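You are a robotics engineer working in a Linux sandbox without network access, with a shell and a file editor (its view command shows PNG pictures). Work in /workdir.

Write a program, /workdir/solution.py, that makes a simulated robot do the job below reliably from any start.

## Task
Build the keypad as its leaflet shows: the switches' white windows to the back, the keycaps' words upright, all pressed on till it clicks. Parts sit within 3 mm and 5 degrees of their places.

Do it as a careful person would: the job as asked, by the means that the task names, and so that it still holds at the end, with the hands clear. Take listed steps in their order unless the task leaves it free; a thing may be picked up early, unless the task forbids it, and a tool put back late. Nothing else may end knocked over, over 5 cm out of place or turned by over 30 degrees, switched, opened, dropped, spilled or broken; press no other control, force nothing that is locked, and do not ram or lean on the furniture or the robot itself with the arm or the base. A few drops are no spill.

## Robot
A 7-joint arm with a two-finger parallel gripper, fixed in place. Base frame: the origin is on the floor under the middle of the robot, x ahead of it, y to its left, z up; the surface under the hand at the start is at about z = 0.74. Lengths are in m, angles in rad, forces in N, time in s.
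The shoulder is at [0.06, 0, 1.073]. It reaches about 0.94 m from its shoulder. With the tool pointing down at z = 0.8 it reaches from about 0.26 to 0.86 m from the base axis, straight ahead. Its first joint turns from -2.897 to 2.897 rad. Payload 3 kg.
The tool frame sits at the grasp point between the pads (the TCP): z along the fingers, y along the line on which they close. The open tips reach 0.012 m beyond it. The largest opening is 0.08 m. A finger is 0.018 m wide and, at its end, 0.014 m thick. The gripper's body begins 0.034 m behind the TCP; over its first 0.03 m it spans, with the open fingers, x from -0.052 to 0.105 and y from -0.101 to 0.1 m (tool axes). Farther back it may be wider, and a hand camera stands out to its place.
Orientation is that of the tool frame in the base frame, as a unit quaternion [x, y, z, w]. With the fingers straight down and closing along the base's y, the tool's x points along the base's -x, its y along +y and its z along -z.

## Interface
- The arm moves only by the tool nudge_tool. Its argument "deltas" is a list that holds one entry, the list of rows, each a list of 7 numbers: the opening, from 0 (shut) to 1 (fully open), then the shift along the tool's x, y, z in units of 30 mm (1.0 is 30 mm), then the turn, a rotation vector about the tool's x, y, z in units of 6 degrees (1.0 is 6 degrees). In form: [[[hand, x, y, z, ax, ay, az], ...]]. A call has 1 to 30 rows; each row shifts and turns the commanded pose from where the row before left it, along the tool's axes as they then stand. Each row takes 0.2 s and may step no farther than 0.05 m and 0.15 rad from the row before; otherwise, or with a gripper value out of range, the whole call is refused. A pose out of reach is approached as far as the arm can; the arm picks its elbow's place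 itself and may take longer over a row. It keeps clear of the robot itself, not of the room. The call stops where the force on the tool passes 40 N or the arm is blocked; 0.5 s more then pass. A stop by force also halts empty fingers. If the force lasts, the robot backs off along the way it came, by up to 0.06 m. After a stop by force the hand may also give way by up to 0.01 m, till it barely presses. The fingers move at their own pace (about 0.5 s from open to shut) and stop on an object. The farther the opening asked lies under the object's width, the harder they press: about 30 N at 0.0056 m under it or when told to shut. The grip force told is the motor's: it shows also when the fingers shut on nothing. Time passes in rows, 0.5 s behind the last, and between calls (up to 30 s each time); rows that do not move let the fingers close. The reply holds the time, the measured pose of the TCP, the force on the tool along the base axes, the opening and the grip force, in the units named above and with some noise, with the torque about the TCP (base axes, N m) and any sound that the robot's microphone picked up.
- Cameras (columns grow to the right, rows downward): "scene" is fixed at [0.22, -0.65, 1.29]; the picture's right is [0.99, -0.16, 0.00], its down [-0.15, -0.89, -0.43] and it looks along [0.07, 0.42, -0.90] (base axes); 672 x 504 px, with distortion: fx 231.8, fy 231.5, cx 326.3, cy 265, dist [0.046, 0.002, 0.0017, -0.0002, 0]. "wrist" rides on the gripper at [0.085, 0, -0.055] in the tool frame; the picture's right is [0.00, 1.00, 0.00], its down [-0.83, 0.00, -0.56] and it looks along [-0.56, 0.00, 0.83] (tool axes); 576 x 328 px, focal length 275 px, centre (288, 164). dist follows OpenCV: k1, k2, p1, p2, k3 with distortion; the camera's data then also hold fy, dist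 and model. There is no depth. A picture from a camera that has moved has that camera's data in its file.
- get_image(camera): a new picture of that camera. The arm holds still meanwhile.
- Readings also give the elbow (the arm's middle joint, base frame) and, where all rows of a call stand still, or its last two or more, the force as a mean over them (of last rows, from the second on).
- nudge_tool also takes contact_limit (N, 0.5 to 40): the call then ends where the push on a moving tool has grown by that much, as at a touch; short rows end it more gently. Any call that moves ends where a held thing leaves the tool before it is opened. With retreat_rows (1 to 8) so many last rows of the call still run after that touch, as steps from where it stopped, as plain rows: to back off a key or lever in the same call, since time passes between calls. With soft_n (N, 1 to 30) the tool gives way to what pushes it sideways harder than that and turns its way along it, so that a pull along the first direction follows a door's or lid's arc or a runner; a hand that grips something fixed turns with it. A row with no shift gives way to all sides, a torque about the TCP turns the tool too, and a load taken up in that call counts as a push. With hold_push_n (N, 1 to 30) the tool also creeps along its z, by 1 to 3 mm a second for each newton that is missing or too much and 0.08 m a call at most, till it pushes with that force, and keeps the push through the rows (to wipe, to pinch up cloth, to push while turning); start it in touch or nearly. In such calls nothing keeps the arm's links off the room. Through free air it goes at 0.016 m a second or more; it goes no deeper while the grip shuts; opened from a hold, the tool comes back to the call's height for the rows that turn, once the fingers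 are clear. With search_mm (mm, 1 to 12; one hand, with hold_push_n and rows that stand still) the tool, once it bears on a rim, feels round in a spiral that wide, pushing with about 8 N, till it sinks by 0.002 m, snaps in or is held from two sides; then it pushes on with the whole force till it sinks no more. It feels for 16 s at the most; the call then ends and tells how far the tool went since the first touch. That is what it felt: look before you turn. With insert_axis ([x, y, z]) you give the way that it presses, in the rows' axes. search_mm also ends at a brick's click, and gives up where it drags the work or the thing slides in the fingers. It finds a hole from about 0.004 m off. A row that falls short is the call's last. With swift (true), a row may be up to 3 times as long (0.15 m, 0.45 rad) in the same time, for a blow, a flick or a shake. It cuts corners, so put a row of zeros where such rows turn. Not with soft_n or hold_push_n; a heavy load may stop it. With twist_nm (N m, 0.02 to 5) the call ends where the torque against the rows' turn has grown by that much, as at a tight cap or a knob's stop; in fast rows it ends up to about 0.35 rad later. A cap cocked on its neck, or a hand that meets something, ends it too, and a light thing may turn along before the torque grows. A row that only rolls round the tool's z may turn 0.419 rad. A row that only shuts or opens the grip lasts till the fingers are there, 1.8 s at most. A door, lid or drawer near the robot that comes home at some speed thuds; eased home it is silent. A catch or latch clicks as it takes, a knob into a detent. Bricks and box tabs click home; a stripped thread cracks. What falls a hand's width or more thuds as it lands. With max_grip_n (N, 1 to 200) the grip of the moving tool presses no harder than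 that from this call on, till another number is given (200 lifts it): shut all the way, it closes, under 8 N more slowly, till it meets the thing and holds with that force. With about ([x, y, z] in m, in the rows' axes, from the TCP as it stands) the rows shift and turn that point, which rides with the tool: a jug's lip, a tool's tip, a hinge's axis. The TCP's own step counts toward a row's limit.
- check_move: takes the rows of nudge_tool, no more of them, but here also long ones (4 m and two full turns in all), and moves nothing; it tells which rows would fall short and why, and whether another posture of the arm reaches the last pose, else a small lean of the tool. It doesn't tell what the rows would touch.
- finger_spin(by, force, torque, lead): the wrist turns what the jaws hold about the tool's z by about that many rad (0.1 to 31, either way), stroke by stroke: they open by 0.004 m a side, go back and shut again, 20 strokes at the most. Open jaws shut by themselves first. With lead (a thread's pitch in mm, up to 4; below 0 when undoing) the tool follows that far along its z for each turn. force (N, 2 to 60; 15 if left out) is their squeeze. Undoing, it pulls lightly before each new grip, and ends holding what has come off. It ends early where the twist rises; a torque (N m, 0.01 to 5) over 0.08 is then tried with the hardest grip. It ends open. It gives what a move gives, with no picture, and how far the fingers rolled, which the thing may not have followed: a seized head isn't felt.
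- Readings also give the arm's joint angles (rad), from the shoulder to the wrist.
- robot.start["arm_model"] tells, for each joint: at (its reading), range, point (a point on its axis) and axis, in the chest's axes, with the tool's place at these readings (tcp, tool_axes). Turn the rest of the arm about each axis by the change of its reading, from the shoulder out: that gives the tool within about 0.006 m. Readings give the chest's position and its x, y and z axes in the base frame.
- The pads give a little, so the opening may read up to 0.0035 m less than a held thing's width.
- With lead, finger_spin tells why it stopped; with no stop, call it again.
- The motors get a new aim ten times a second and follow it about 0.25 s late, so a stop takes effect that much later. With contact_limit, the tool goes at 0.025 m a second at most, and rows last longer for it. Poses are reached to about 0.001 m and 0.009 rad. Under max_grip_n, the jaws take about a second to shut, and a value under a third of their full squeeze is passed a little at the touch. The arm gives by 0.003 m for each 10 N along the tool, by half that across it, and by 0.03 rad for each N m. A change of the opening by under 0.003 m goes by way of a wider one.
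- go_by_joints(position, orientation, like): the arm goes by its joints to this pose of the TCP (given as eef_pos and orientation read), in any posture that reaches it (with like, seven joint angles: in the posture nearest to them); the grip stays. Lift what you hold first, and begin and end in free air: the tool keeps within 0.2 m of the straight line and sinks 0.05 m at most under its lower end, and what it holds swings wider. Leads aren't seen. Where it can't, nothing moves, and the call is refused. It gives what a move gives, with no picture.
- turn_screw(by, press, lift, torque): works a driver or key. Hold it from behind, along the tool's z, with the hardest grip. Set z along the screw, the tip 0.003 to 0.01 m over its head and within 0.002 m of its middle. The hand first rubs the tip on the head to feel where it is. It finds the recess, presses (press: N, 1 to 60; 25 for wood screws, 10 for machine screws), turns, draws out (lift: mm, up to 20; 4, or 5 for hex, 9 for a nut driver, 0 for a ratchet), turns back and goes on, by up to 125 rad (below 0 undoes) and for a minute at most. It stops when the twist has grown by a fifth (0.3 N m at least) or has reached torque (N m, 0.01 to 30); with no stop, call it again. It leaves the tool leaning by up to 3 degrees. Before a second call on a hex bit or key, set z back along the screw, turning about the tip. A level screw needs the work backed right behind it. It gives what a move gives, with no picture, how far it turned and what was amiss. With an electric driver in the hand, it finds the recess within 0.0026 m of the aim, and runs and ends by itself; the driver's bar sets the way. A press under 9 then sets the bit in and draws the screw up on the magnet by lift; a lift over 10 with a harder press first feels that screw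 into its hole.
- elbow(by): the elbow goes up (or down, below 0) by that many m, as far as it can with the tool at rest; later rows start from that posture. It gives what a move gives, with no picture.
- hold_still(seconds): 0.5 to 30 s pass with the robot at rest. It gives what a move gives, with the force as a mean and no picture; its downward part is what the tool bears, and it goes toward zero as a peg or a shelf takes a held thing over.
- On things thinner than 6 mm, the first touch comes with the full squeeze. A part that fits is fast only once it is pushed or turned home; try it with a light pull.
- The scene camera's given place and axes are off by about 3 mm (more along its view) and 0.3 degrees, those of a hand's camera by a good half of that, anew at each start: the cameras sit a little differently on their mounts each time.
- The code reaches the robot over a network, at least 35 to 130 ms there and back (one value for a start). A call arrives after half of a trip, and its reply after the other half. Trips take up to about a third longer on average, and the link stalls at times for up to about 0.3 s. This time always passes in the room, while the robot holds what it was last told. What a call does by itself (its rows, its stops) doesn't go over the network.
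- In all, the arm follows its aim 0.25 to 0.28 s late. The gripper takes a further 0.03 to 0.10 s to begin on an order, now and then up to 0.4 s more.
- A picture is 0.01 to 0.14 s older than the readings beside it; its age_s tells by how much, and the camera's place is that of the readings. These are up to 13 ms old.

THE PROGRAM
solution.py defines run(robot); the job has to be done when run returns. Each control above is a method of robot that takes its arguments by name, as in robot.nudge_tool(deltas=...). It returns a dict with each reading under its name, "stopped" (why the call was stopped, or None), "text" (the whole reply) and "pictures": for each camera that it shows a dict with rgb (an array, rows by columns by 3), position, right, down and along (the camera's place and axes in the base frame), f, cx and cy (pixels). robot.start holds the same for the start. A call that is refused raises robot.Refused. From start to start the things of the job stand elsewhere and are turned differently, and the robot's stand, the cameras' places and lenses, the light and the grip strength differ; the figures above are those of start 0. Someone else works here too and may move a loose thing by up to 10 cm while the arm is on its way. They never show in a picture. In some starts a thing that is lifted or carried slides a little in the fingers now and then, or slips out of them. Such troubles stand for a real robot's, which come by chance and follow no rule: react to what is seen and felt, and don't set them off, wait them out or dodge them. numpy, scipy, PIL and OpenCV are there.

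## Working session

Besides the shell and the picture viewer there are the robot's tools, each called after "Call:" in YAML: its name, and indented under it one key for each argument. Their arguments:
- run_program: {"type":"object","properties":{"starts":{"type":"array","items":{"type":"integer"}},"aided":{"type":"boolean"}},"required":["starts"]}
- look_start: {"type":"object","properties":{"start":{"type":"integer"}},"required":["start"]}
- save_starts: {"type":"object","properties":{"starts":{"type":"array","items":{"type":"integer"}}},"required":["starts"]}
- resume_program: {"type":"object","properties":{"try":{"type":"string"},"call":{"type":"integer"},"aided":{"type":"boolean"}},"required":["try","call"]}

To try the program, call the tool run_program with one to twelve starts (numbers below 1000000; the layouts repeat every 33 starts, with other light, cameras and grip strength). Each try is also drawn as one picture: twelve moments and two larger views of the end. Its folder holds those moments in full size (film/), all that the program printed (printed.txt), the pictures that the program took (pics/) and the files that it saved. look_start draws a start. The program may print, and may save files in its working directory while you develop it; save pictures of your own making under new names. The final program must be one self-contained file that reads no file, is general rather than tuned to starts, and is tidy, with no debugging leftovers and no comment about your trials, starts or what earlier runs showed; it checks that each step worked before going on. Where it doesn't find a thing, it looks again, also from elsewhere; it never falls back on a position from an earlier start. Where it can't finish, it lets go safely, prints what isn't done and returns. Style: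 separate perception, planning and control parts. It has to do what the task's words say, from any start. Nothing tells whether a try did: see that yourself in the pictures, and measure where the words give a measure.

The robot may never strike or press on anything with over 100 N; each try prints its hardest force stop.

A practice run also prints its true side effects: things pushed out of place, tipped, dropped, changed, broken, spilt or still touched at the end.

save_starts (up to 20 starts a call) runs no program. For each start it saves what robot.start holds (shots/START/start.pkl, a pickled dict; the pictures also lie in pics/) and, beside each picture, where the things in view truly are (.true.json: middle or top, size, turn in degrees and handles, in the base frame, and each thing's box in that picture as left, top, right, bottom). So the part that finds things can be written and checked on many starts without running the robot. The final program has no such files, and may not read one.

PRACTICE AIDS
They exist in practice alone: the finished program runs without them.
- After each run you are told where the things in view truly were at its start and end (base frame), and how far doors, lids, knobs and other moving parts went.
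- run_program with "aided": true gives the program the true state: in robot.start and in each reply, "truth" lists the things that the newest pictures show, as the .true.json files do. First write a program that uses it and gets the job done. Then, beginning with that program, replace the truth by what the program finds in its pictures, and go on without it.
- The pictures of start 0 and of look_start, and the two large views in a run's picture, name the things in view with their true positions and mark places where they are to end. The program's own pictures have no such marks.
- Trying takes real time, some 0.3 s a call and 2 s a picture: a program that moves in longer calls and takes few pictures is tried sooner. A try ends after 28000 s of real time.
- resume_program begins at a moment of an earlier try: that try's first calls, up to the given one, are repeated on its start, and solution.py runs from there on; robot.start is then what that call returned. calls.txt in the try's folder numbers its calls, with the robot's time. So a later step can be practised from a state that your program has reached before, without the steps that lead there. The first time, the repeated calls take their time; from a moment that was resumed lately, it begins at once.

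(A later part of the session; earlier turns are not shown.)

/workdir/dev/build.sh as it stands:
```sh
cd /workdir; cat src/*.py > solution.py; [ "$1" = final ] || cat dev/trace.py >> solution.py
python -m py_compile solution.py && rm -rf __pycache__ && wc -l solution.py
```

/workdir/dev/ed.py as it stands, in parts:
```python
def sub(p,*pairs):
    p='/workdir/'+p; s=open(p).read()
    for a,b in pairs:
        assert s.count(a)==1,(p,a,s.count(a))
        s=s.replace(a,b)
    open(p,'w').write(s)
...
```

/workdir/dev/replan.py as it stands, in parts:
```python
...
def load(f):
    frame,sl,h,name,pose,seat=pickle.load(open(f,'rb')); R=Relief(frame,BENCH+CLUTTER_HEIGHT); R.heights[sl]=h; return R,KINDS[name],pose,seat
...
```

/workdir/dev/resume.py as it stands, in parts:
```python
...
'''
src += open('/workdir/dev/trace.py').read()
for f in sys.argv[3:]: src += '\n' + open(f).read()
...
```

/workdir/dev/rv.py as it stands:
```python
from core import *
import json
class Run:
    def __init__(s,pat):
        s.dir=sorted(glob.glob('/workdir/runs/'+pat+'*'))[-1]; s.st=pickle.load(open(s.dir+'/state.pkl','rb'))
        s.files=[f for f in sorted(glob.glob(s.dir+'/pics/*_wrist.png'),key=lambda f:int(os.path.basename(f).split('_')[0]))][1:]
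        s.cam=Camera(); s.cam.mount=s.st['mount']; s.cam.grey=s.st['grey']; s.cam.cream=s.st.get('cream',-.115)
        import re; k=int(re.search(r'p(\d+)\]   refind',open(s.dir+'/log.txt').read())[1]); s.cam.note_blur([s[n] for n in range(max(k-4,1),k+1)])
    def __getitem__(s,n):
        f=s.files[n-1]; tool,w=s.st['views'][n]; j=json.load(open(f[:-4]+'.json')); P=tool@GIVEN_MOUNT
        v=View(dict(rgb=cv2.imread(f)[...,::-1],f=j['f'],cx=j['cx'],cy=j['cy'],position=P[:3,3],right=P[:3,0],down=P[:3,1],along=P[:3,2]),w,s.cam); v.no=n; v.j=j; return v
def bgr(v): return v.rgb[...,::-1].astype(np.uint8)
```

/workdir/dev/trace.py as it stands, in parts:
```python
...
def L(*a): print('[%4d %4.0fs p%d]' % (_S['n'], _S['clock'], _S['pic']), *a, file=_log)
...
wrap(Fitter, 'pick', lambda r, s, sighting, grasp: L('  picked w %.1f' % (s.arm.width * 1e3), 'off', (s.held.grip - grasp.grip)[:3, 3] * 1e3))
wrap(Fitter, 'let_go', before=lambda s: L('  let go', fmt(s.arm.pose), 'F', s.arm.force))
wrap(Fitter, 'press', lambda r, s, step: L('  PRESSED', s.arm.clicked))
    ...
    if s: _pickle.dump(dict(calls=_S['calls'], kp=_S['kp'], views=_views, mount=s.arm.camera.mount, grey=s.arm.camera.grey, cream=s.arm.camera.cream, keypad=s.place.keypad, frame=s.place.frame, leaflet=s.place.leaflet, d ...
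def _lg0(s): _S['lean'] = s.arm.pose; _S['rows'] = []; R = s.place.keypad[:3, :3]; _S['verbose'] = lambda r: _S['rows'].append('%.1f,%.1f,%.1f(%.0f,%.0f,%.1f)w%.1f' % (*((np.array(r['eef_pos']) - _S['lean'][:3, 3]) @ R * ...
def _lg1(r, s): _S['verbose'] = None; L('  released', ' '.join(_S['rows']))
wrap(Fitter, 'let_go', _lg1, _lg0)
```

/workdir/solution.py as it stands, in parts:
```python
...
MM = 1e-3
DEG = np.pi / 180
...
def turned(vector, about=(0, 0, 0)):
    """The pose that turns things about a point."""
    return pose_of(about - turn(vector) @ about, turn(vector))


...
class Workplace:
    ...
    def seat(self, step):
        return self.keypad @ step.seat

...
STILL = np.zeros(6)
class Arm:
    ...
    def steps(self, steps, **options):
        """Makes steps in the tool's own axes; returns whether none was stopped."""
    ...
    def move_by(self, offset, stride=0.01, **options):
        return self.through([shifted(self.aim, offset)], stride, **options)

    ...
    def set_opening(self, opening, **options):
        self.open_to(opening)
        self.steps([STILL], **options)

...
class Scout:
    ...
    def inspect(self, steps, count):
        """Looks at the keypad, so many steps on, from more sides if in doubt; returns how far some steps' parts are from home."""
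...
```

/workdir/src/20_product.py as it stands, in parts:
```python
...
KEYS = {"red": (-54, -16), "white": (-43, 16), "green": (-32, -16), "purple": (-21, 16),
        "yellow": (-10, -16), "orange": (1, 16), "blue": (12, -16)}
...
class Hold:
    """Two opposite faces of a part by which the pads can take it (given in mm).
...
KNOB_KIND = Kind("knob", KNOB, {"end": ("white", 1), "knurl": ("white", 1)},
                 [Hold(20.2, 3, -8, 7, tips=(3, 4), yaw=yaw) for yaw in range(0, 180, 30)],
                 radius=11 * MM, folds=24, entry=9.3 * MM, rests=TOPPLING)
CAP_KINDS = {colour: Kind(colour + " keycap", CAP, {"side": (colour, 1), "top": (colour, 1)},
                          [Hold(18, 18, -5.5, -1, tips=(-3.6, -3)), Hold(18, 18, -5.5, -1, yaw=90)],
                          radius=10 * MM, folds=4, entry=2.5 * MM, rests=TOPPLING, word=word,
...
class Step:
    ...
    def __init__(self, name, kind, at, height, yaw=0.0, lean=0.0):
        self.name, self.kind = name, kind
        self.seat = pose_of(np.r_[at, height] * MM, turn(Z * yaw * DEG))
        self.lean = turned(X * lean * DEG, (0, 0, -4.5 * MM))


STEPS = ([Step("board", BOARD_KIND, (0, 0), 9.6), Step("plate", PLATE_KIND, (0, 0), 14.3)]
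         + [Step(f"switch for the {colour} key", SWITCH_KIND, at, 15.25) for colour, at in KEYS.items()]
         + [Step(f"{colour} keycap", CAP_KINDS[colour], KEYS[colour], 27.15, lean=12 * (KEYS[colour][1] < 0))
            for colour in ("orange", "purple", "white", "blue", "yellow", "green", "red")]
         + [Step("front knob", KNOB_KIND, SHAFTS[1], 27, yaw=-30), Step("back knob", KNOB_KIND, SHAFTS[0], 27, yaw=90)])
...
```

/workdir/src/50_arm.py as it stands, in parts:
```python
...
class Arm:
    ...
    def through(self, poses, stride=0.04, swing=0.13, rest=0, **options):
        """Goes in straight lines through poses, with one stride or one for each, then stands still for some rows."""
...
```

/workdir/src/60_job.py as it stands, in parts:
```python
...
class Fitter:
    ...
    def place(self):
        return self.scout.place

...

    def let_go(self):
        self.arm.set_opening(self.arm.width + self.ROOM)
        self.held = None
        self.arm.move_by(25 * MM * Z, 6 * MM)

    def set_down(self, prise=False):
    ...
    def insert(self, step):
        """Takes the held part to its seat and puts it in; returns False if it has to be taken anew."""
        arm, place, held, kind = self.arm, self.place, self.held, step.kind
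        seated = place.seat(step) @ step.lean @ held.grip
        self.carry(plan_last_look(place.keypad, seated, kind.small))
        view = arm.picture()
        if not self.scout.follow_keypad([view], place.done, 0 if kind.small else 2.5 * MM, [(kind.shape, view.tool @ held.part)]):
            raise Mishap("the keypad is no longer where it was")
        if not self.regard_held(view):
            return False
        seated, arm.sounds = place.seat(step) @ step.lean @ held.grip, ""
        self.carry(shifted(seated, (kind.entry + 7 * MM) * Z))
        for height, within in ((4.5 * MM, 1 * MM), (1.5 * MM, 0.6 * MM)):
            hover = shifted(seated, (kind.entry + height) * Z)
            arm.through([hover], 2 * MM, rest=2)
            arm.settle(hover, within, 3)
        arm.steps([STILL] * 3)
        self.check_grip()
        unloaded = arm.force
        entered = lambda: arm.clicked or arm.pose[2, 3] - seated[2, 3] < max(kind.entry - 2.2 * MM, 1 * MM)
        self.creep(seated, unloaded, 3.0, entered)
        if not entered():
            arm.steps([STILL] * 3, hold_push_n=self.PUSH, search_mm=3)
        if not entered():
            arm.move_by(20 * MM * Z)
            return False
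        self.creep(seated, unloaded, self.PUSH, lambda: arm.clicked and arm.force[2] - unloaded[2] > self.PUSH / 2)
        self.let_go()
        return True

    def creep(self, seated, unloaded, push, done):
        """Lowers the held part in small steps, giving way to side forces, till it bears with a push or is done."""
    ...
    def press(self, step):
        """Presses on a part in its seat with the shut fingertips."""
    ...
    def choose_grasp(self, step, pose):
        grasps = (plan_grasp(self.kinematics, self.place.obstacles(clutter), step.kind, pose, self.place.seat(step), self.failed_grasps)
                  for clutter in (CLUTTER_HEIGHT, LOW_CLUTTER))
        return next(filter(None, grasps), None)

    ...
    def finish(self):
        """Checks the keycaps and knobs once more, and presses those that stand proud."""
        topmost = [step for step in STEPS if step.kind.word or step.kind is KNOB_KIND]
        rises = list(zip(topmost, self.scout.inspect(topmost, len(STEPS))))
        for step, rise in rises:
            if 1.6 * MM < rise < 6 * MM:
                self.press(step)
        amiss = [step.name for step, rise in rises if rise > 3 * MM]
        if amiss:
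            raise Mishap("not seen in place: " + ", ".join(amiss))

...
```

View /workdir/start0/pics/000_scene.png

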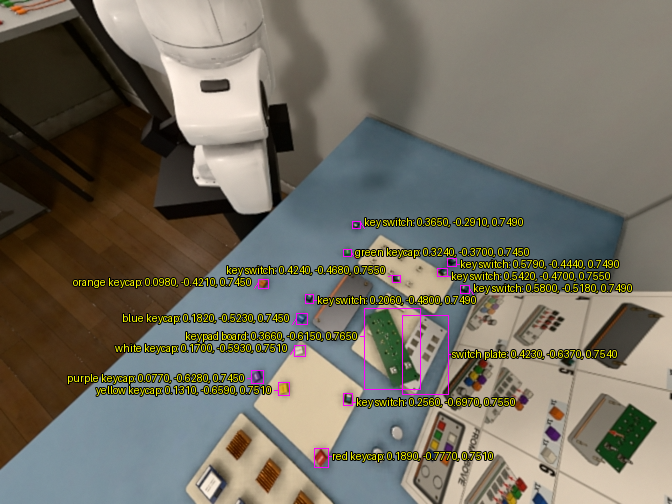

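```bash
cd /workdir; ls /tmp/*.png | head -50; ls pics | head; cat dev/v.py; python - <<'E'
import json,glob
f=sorted(glob.glob('shots/0/pics/*true.json'))
print(f)
d=json.load(open(f[0]))
print(json.dumps(d)[:3000])
E
```

```text
/tmp/a.png
/tmp/all.png
/tmp/all0.png
/tmp/all1.png
/tmp/b.png
/tmp/c.png
/tmp/f19.png
/tmp/f25.png
/tmp/s0.png
/tmp/s1.png
/tmp/s2.png
/tmp/s3.png
import sys; sys.path.insert(0,'/workdir/dev')
from rv import *
ims=[]
for a in sys.argv[2:]:
    pat,ns=a.split(':'); R=Run(pat)
    for n in ns.split(','):
        im=np.ascontiguousarray(((R[int(n)].rgb[::-1,::-1,::-1]/255)**.8*255).astype(np.uint8)); cv2.putText(im,pat[-2:]+':'+n,(3,14),0,.5,(0,0,255)); ims.append(im)
tile(ims,int(sys.argv[1]))
['shots/0/pics/000_scene.true.json', 'shots/0/pics/000_wrist.true.json']
{"time_s": 0.0, "things": [{"name": "keypad board", "centre": [0.366, -0.615, 0.765], "size": [0.15, 0.058, 0.024], "yaw": -82.0, "tilt": 1, "foot_top_z": [0.751, 0.779], "box": [364, 308, 420, 389]}, {"name": "switch plate", "centre": [0.423, -0.637, 0.754], "size": [0.15, 0.058, 0.005], "yaw": -136.0, "tilt": 0, "foot_top_z": [0.752, 0.757], "box": [402, 315, 448, 394]}, {"name": "key switch", "centre": [0.58, -0.518, 0.749], "size": [0.016, 0.016, 0.019], "yaw": 51.0, "tilt": 0, "foot_top_z": [0.74, 0.759], "box": [460, 285, 469, 293]}, {"name": "red keycap", "centre": [0.189, -0.777, 0.751], "size": [0.018, 0.018, 0.011], "yaw": 35.0, "tilt": 0, "foot_top_z": [0.746, 0.757], "box": [314, 448, 328, 467]}, {"name": "key switch", "centre": [0.365, -0.291, 0.749], "size": [0.016, 0.016, 0.019], "yaw": 136.0, "tilt": 0, "foot_top_z": [0.74, 0.759], "box": [352, 221, 360, 228]}, {"name": "green keycap", "centre": [0.324, -0.37, 0.745], "size": [0.018, 0.018, 0.011], "yaw": -94.0, "tilt":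 0, "foot_top_z": [0.74, 0.751], "box": [343, 249, 351, 256]}, {"name": "key switch", "centre": [0.424, -0.468, 0.755], "size": [0.016, 0.016, 0.019], "yaw": -101.0, "tilt": 0, "foot_top_z": [0.746, 0.765], "box": [392, 275, 400, 282]}, {"name": "yellow keycap", "centre": [0.131, -0.659, 0.751], "size": [0.018, 0.018, 0.011], "yaw": -86.0, "tilt": 0, "foot_top_z": [0.746, 0.757], "box": [278, 382, 289, 395]}, {"name": "key switch", "centre": [0.542, -0.47, 0.755], "size": [0.016, 0.016, 0.019], "yaw": -155.0, "tilt": 0, "foot_top_z": [0.746, 0.765], "box": [437, 268, 447, 276]}, {"name": "blue keycap", "centre": [0.182, -0.523, 0.745], "size": [0.018, 0.018, 0.011], "yaw": -43.0, "tilt": 0, "foot_top_z": [0.74, 0.751], "box": [296, 313, 307, 324]}, {"name": "key switch", "centre": [0.256, -0.697, 0.755], "size": [0.016, 0.016, 0.019], "yaw": -23.0, "tilt": 0, "foot_top_z": [0.746, 0.765], "box": [343, 393, 352, 405]}, {"name": "white keycap", "centre": [0.17, -0.593, 0.751], "size": [0.018, 0.018, 0.011], "yaw": 5.0, "tilt": 0, "foot_top_z": [0.746, 0.757], "box": [294, 345, 305, 356]}, {"name": "key switch", "centre": [0.579, -0.444, 0.749], "size": [0.016, 0.016, 0.019], "yaw": -65.0, "tilt": 0, "foot_top_z": [0.74, 0.759], "box": [447, 258, 456, 266]}, {"name": "purple keycap", "centre": [0.077, -0.628, 0.745], "size": [0.018, 0.018, 0.011], "yaw": -69.0, "tilt": 0, "foot_top_z": [0.74, 0.751], "box": [251, 370, 263, 383]}, {"name": "key switch", "centre": [0.206, -0.48, 0.749], "size": [0.016, 0.016, 0.019], "yaw": -36.0, "tilt": 0, "foot_top_z": [0.74, 0.759], "box": [305, 294, 313, 303]}, {"name": "orange keycap", "centre": [0.098, -0.421, 0.745], "size": [0.018, 0.018, 0.011], "yaw": -41.0, "tilt": 0, "foot_top_z": [0.74, 0.751], "box": [258, 279, 268, 288]}]}
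```

```bash
cd /workdir; ls runs | head -30; ls runs/00[1-4]*/pics | head -80
```

```text
002_start1
005_start25
006_start25
007_start25
008_start19
008_start25
009_start25
010_start23
011_start23
012_start23
013_start23
014_start23
015_start23
016_start23
017_start23
018_start23
019_start34
019_start38
019_start57
020_start37
020_start38
020_start40
020_start43
020_start45
020_start46
020_start49
020_start55
020_start57
020_start62
021_start56
000_scene.json
000_scene.png
000_wrist.json
000_wrist.png
```

```bash
cd /workdir; ls runs/002_start1 runs/002_start1/pics | head -40; ls shots/*/pics/*wrist.png | wc -l; python - <<'E'
import cv2,glob,numpy as np
ims=[cv2.imread(f'shots/{i}/pics/000_scene.png') for i in range(33)]
t=[cv2.resize(i,(336,252)) for i in ims]
t+= [np.zeros_like(t[0])]*3
cv2.imwrite('/tmp/a.png',np.vstack([np.hstack(t[i*6:i*6+6]) for i in range(6)]))
E
```

```text
runs/002_start1:
pics

runs/002_start1/pics:
000_scene.json
000_scene.png
000_wrist.json
000_wrist.png
38
```

View /tmp/a.png

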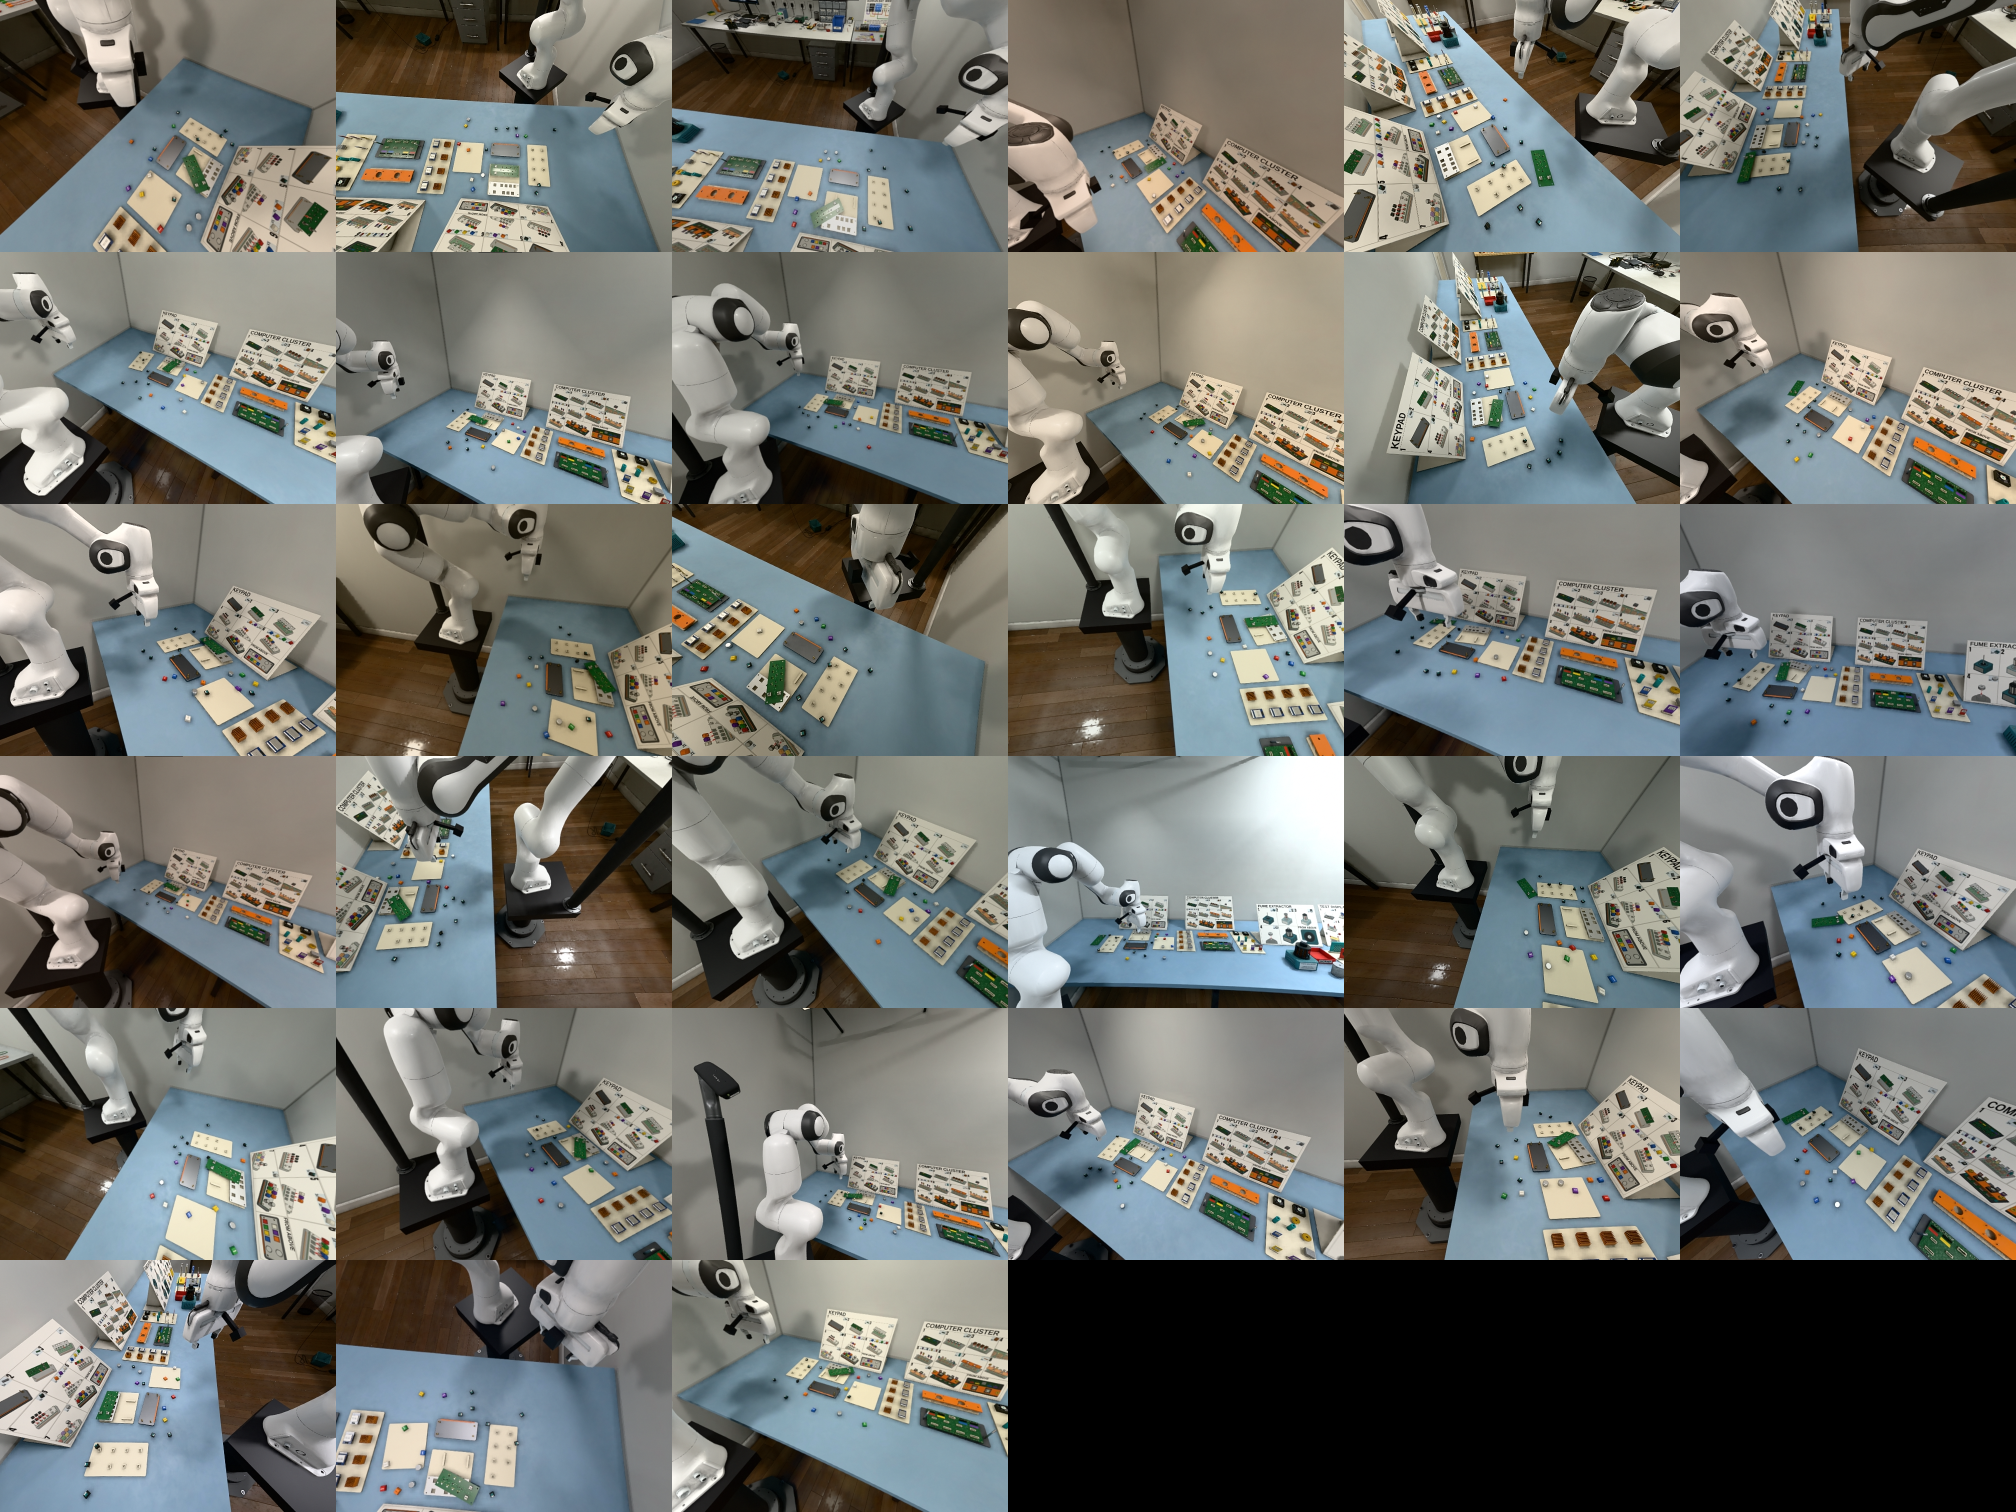

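```bash
cd /workdir; cat dev/ed.py; grep -n "places\|8\.3" bak/src_053/20_product.py | head; python - <<'E'
import sys; sys.path.insert(0,'dev')
from ed import *
sub('src/20_product.py',
('''                          [Hold(18, 18, -5.5, -1, tips=(-3.6, -3)), Hold(18, 18, -5.5, -1, yaw=90)],''',
 '''                          [Hold(18, 18, -5.5, -1, tips=(-3.6, -3), places=[CAP_OFFSETS.get(colour, 0)]),
                           Hold(18, 18, -5.5, -1, yaw=90)],'''),
('''CAP_KINDS = {''','''# With the back row on, the outer caps of the front row are held by their outer halves, and the
# inner ones are put on leaning forward, so that the finger behind them stays out of the gap.
CAP_OFFSETS, CAP_LEANS = {"blue": 8.3, "red": -8.3}, {"yellow": 16, "green": 16}
CAP_KINDS = {'''),
('''lean=12 * (KEYS[colour][1] < 0))''','''lean=CAP_LEANS.get(colour, 0))'''),
('''        self.lean = turned(X * lean * DEG, (0, 0, -4.5 * MM))''',
 '''        self.leans, self.lean = bool(lean), turned(X * lean * DEG, (0, 0, -4.5 * MM))'''))
sub('src/60_job.py',
('''    def let_go(self):
        self.arm.set_opening(self.arm.width + self.ROOM)
        self.held = None
        self.arm.move_by(25 * MM * Z, 6 * MM)
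''','''    def let_go(self, gently=False):
        arm = self.arm
        arm.set_opening(arm.width + self.ROOM, max_grip_n=1 if gently else self.GRIP)
        self.held = None
        arm.move_by(25 * MM * Z, 6 * MM)
        arm.steps([STILL], max_grip_n=self.GRIP)
'''),
('''        self.creep(seated, unloaded, self.PUSH, lambda: arm.clicked and arm.force[2] - unloaded[2] > self.PUSH / 2)
        self.let_go()
''','''        if not step.leans:
            self.creep(seated, unloaded, self.PUSH, lambda: arm.clicked and arm.force[2] - unloaded[2] > self.PUSH / 2)
        self.let_go(gently=step.leans)
'''),
('''step.kind, pose, self.place.seat(step), self.failed_grasps)''','''step.kind, pose, self.place.seat(step) @ step.lean, self.failed_grasps)'''),
('''        """Checks the keycaps and knobs once more, and presses those that stand proud."""
        topmost = [step for step in STEPS if step.kind.word or step.kind is KNOB_KIND]
        rises = list(zip(topmost, self.scout.inspect(topmost, len(STEPS))))
        for step, rise in rises:
            if 1.6 * MM < rise < 6 * MM:
                self.press(step)
        amiss = [step.name for step, rise in rises if rise > 3 * MM]
''','''        """Presses every keycap and knob once more, as a finger beside it may have loosened it, and checks them all."""
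        topmost = [step for step in STEPS if step.kind.word or step.kind is KNOB_KIND]
        for step, rise in zip(topmost, self.scout.inspect(topmost, len(STEPS))):
            if rise < 6 * MM:
                self.press(step)
        amiss = [step.name for step, rise in zip(topmost, self.scout.inspect(topmost, len(STEPS))) if rise > 3 * MM]
'''))
sub('dev/trace.py',("before=lambda s: L('  let go'","before=lambda s, **k: L('  let go'"),("def _lg0(s):","def _lg0(s, **k):"),("def _lg1(r, s):","def _lg1(r, s, **k):"))
E
printf '_STOP, _TRIES = 16, 2\n' > /tmp/x1.py; python dev/resume.py 053_start77 12 /tmp/x1.py; python -m py_compile solution.py
```

```text
def sub(p,*pairs):
    p='/workdir/'+p; s=open(p).read()
    for a,b in pairs:
        assert s.count(a)==1,(p,a,s.count(a))
        s=s.replace(a,b)
    open(p,'w').write(s)
def between(p,a,b,new):
    p='/workdir/'+p; s=open(p).read(); i=s.index(a); j=s.index(b,i) if b else len(s)
    open(p,'w').write(s[:i]+new+s[j:])
51:    The pads close along the y of its frame. With levels for the fingertips and places along its x,
55:    def __init__(self, width, length, low, high, tips=(), places=(0,), yaw=0.0, at=(0, 0), deepest=-np.inf):
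58:        self.tips, self.places = np.array(tips) * MM, np.array(places) * MM
95:                  [Hold(58, 130, -1.6, 0, tips=(-3.2, -2.6, -2), places=(0, -12, 12, -24, 24, -36, 36))]
99:                  [Hold(58, 130, -2, 0, tips=(-3.2, -2.6, -2), places=(0, -12, 12, -24, 24, -36, 36))],
102:                   [Hold(15.6, 15, -1, 1.5, tips=[-0.2], places=[7.7]), Hold(15.6, 15, -1, 1.5, yaw=90)],
109:                          [Hold(18, 18, -5.5, -1, tips=(-4, -3.4, -2.8), places=[8.3]), Hold(18, 18, -5.5, -1, yaw=90)],
```

Call:
resume_program:
  try: "056_start77"
  call: 599

```text
start 77: the program ran to its end; ended at 1462 s after 191 calls; force stops 0; side effects: none; picture: runs/069_start77/film.png
truly, at the start (base frame, m): keypad board middle [0.68, 0.048, 0.751], turned -159.0 degrees; switch plate middle [0.759, -0.254, 0.754], turned -90.0 degrees; key switch middle [0.788, -0.111, 0.749], turned -9.0 degrees; red keycap middle [0.562, -0.46, 0.751], turned -74.0 degrees; key switch middle [0.466, -0.244, 0.749], turned 131.0 degrees; green keycap middle [0.397, -0.349, 0.745], turned 15.0 degrees; key switch middle [0.385, -0.215, 0.749], turned 93.0 degrees; yellow keycap middle [0.35, -0.312, 0.745], turned 169.0 degrees; key switch middle [0.655, -0.142, 0.749], turned -2.0 degrees; blue keycap middle [0.751, -0.5, 0.745], turned -63.0 degrees; key switch middle [0.784, -0.047, 0.749], turned -164.0 degrees; white keycap middle [0.657, -0.48, 0.751], turned -69.0 degrees; key switch middle [0.599, -0.148, 0.749], turned -172.0 degrees; purple keycap middle [0.713, -0.478, 0.745], turned 9.0 degrees; key switch middle [0.474, -0.184, 0.749], turned 38.0 degrees; orange keycap middle [0.683, -0.521, 0.751], turned 104.0 degrees
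truly, at the end (base frame, m): keypad board middle [0.56, -0.254, 0.769], turned -91.0 degrees; switch plate middle [0.561, -0.254, 0.764], turned -91.0 degrees; red keycap middle [0.545, -0.2, 0.779], turned -91.0 degrees; green keycap middle [0.545, -0.222, 0.779], turned -90.0 degrees; yellow keycap middle [0.545, -0.244, 0.779], turned -91.0 degrees; blue keycap middle [0.545, -0.266, 0.779], turned -91.0 degrees; white keycap middle [0.577, -0.211, 0.779], turned -91.0 degrees; purple keycap middle [0.577, -0.233, 0.779], turned -90.0 degrees; orange keycap middle [0.577, -0.255, 0.779], turned -90.0 degrees; knurled knob middle [0.491, -0.318, 0.748], turned -48.0 degrees; knurled knob middle [0.719, -0.364, 0.748], turned 91.0 degrees; keypad base middle [0.561, -0.254, 0.756], turned -91.0 degrees; plate rest middle [0.715, -0.255, 0.747], turned -90.0 degrees; switch rack middle [0.635, -0.07, 0.746], turned -90.0 degrees; keycap board middle [0.602, -0.451, 0.743], turned -88.0 degrees; keypad leaflet middle [0.924, -0.255, 0.873], turned -90.0 degrees
The keypad is built.
```

```bash
cd /workdir; grep -E "STEP|picked|creep|HEARD|MISHAP|released|seated|SEARCH|PRESS" runs/069_start77/log.txt | cut -c1-420 | head -60
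```

```text
[  16 1126s p8] STEP blue keycap real 17
[  28 1161s p11]   picked w 17.2 off [-0.01  0.   -0.52]
[  34 1172s p11]   released 0.0,-0.1,-0.0(0,0,-0.1)w20.9 -0.6,0.3,24.6(0,-1,1.1)w20.9 -0.5,0.4,24.4(0,0,-0.2)w20.9
[  47 1201s p14]   picked w 17.3 off [-0.16  0.   -0.18]
[  61 1219s p15]    HEARD snap [0.5438, -0.2741, 0.7882]
[  61 1219s p15]   creep -0.1,-0.1,2.6(0,0,0.3) -0.1,-0.1,2.7(0,0,-0.3) -0.1,0.2,1.8(0,1,0.5) 0.1,-0.1,1.6(-0,2,1.2) 0.0,0.4,0.5(-0,2,1.4)
[  62 1220s p15]   creep 0.0,0.5,0.5(-1,0,2.9)
[  65 1224s p15]   released -0.1,-0.0,-2.0(0,0,0.6)w20.7 -0.9,0.2,23.2(1,-0,0.0)w20.7 -0.9,0.3,23.1(0,0,0.0)w20.7
[  69 1230s p17]   seated blue keycap 0.2 ov 0.79 kp [ 559.9 -253.6  752. ] yaw -90.2 tilt 0.0
[  69 1230s p17] STEP yellow keycap real 75
[  81 1258s p20]   picked w 17.4 off [-0.19  0.    0.42]
[  96 1278s p21]   creep 0.7,-0.4,2.5(-0,2,0.3) 0.6,0.0,1.7(-0,1,0.9) 0.6,0.3,1.3(-0,1,1.8) 0.7,0.3,1.0(-0,1,2.9) 0.6,0.4,1.0(-0,1,2.5) 0.7,0.5,0.8(-1,0,4.8)
[  99 1283s p21]   released -0.3,-0.2,0.2(-0,-1,0.6)w21.7 0.5,-0.1,23.0(-0,-0,0.5)w21.7 0.1,-0.2,22.9(-0,0,-0.4)w21.7
[ 103 1289s p23]   seated yellow keycap 1.9 ov 0.93 kp [ 559.6 -253.9  752. ] yaw -90.2 tilt 0.0
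[ 105 1294s p24]   seated yellow keycap 1.9 ov 0.94 kp [ 559.6 -253.9  752. ] yaw -90.3 tilt 0.0
[ 107 1305s p24]    HEARD snap [0.5441, -0.2435, 0.7973]
[ 110 1310s p24]   PRESSED True
[ 114 1316s p26]   seated yellow keycap 0.7 ov 0.90 kp [ 559.8 -254.   752. ] yaw -90.2 tilt 0.0
[ 114 1316s p26] STEP green keycap real 133
[ 125 1345s p29]   picked w 17.6 off [ 0.27  0.   -0.08]
[ 142 1369s p30]   creep 0.2,0.1,3.5(0,-0,-0.2) 0.5,0.1,2.4(0,0,0.7) 0.0,-0.5,1.7(1,0,0.8) 0.1,-0.3,1.1(1,0,1.3) 0.2,-0.3,0.9(0,0,2.3)
[ 145 1373s p30]   released 0.1,0.0,-1.2(-0,-1,1.5)w21.2 -0.3,1.3,23.4(0,-0,0.6)w21.2 -0.3,1.4,23.4(-0,-0,-0.2)w21.2
[ 149 1379s p32]   seated green keycap 1.8 ov 0.85 kp [ 560.3 -253.6  752. ] yaw -90.7 tilt 0.0
[ 151 1389s p32]    HEARD snap [0.545, -0.221, 0.7974]
[ 154 1394s p32]   PRESSED True
[ 158 1401s p34]   seated green keycap 0.1 ov 0.85 kp [ 560.4 -253.7  752. ] yaw -90.8 tilt 0.0
[ 158 1401s p34] STEP red keycap real 185
[ 169 1427s p37]   picked w 17.2 off [-0.48  0.   -0.05]
[ 179 1442s p38]   creep 0.1,0.0,2.9(-0,0,0.0) 0.3,0.1,2.2(0,0,0.3) 0.3,0.1,2.2(-0,0,0.1) 0.1,0.0,0.8(1,0,0.6)
[ 180 1443s p38]    HEARD snap [0.5454, -0.1901, 0.7876]
[ 183 1446s p38]   creep 0.4,0.4,-0.2(1,1,0.2) 0.4,0.5,-0.2(1,-2,1.0) 0.4,0.5,-0.3(1,-2,2.8) 0.4,0.4,-0.3(-0,-2,5.1)
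[ 186 1451s p38]   released -0.1,-0.0,-0.0(0,0,0.2)w20.6 -0.3,-0.6,22.0(0,-0,0.5)w20.6 -0.2,-0.4,22.0(-0,0,-0.2)w20.6
[ 190 1457s p40]   seated red keycap 0.5 ov 0.93 kp [ 560.5 -253.6  752. ] yaw -90.6 tilt 0.0
```

```bash
cd /workdir; python - <<'E'
import sys; sys.path.insert(0,'dev')
from ed import *
sub('src/60_job.py',
('''        if not step.leans:
            self.creep(''','''        if step.leans:
            arm.through([arm.pose], rest=1)
        else:
            self.creep('''))
E
sh dev/build.sh
```

```text
2067 solution.py
```

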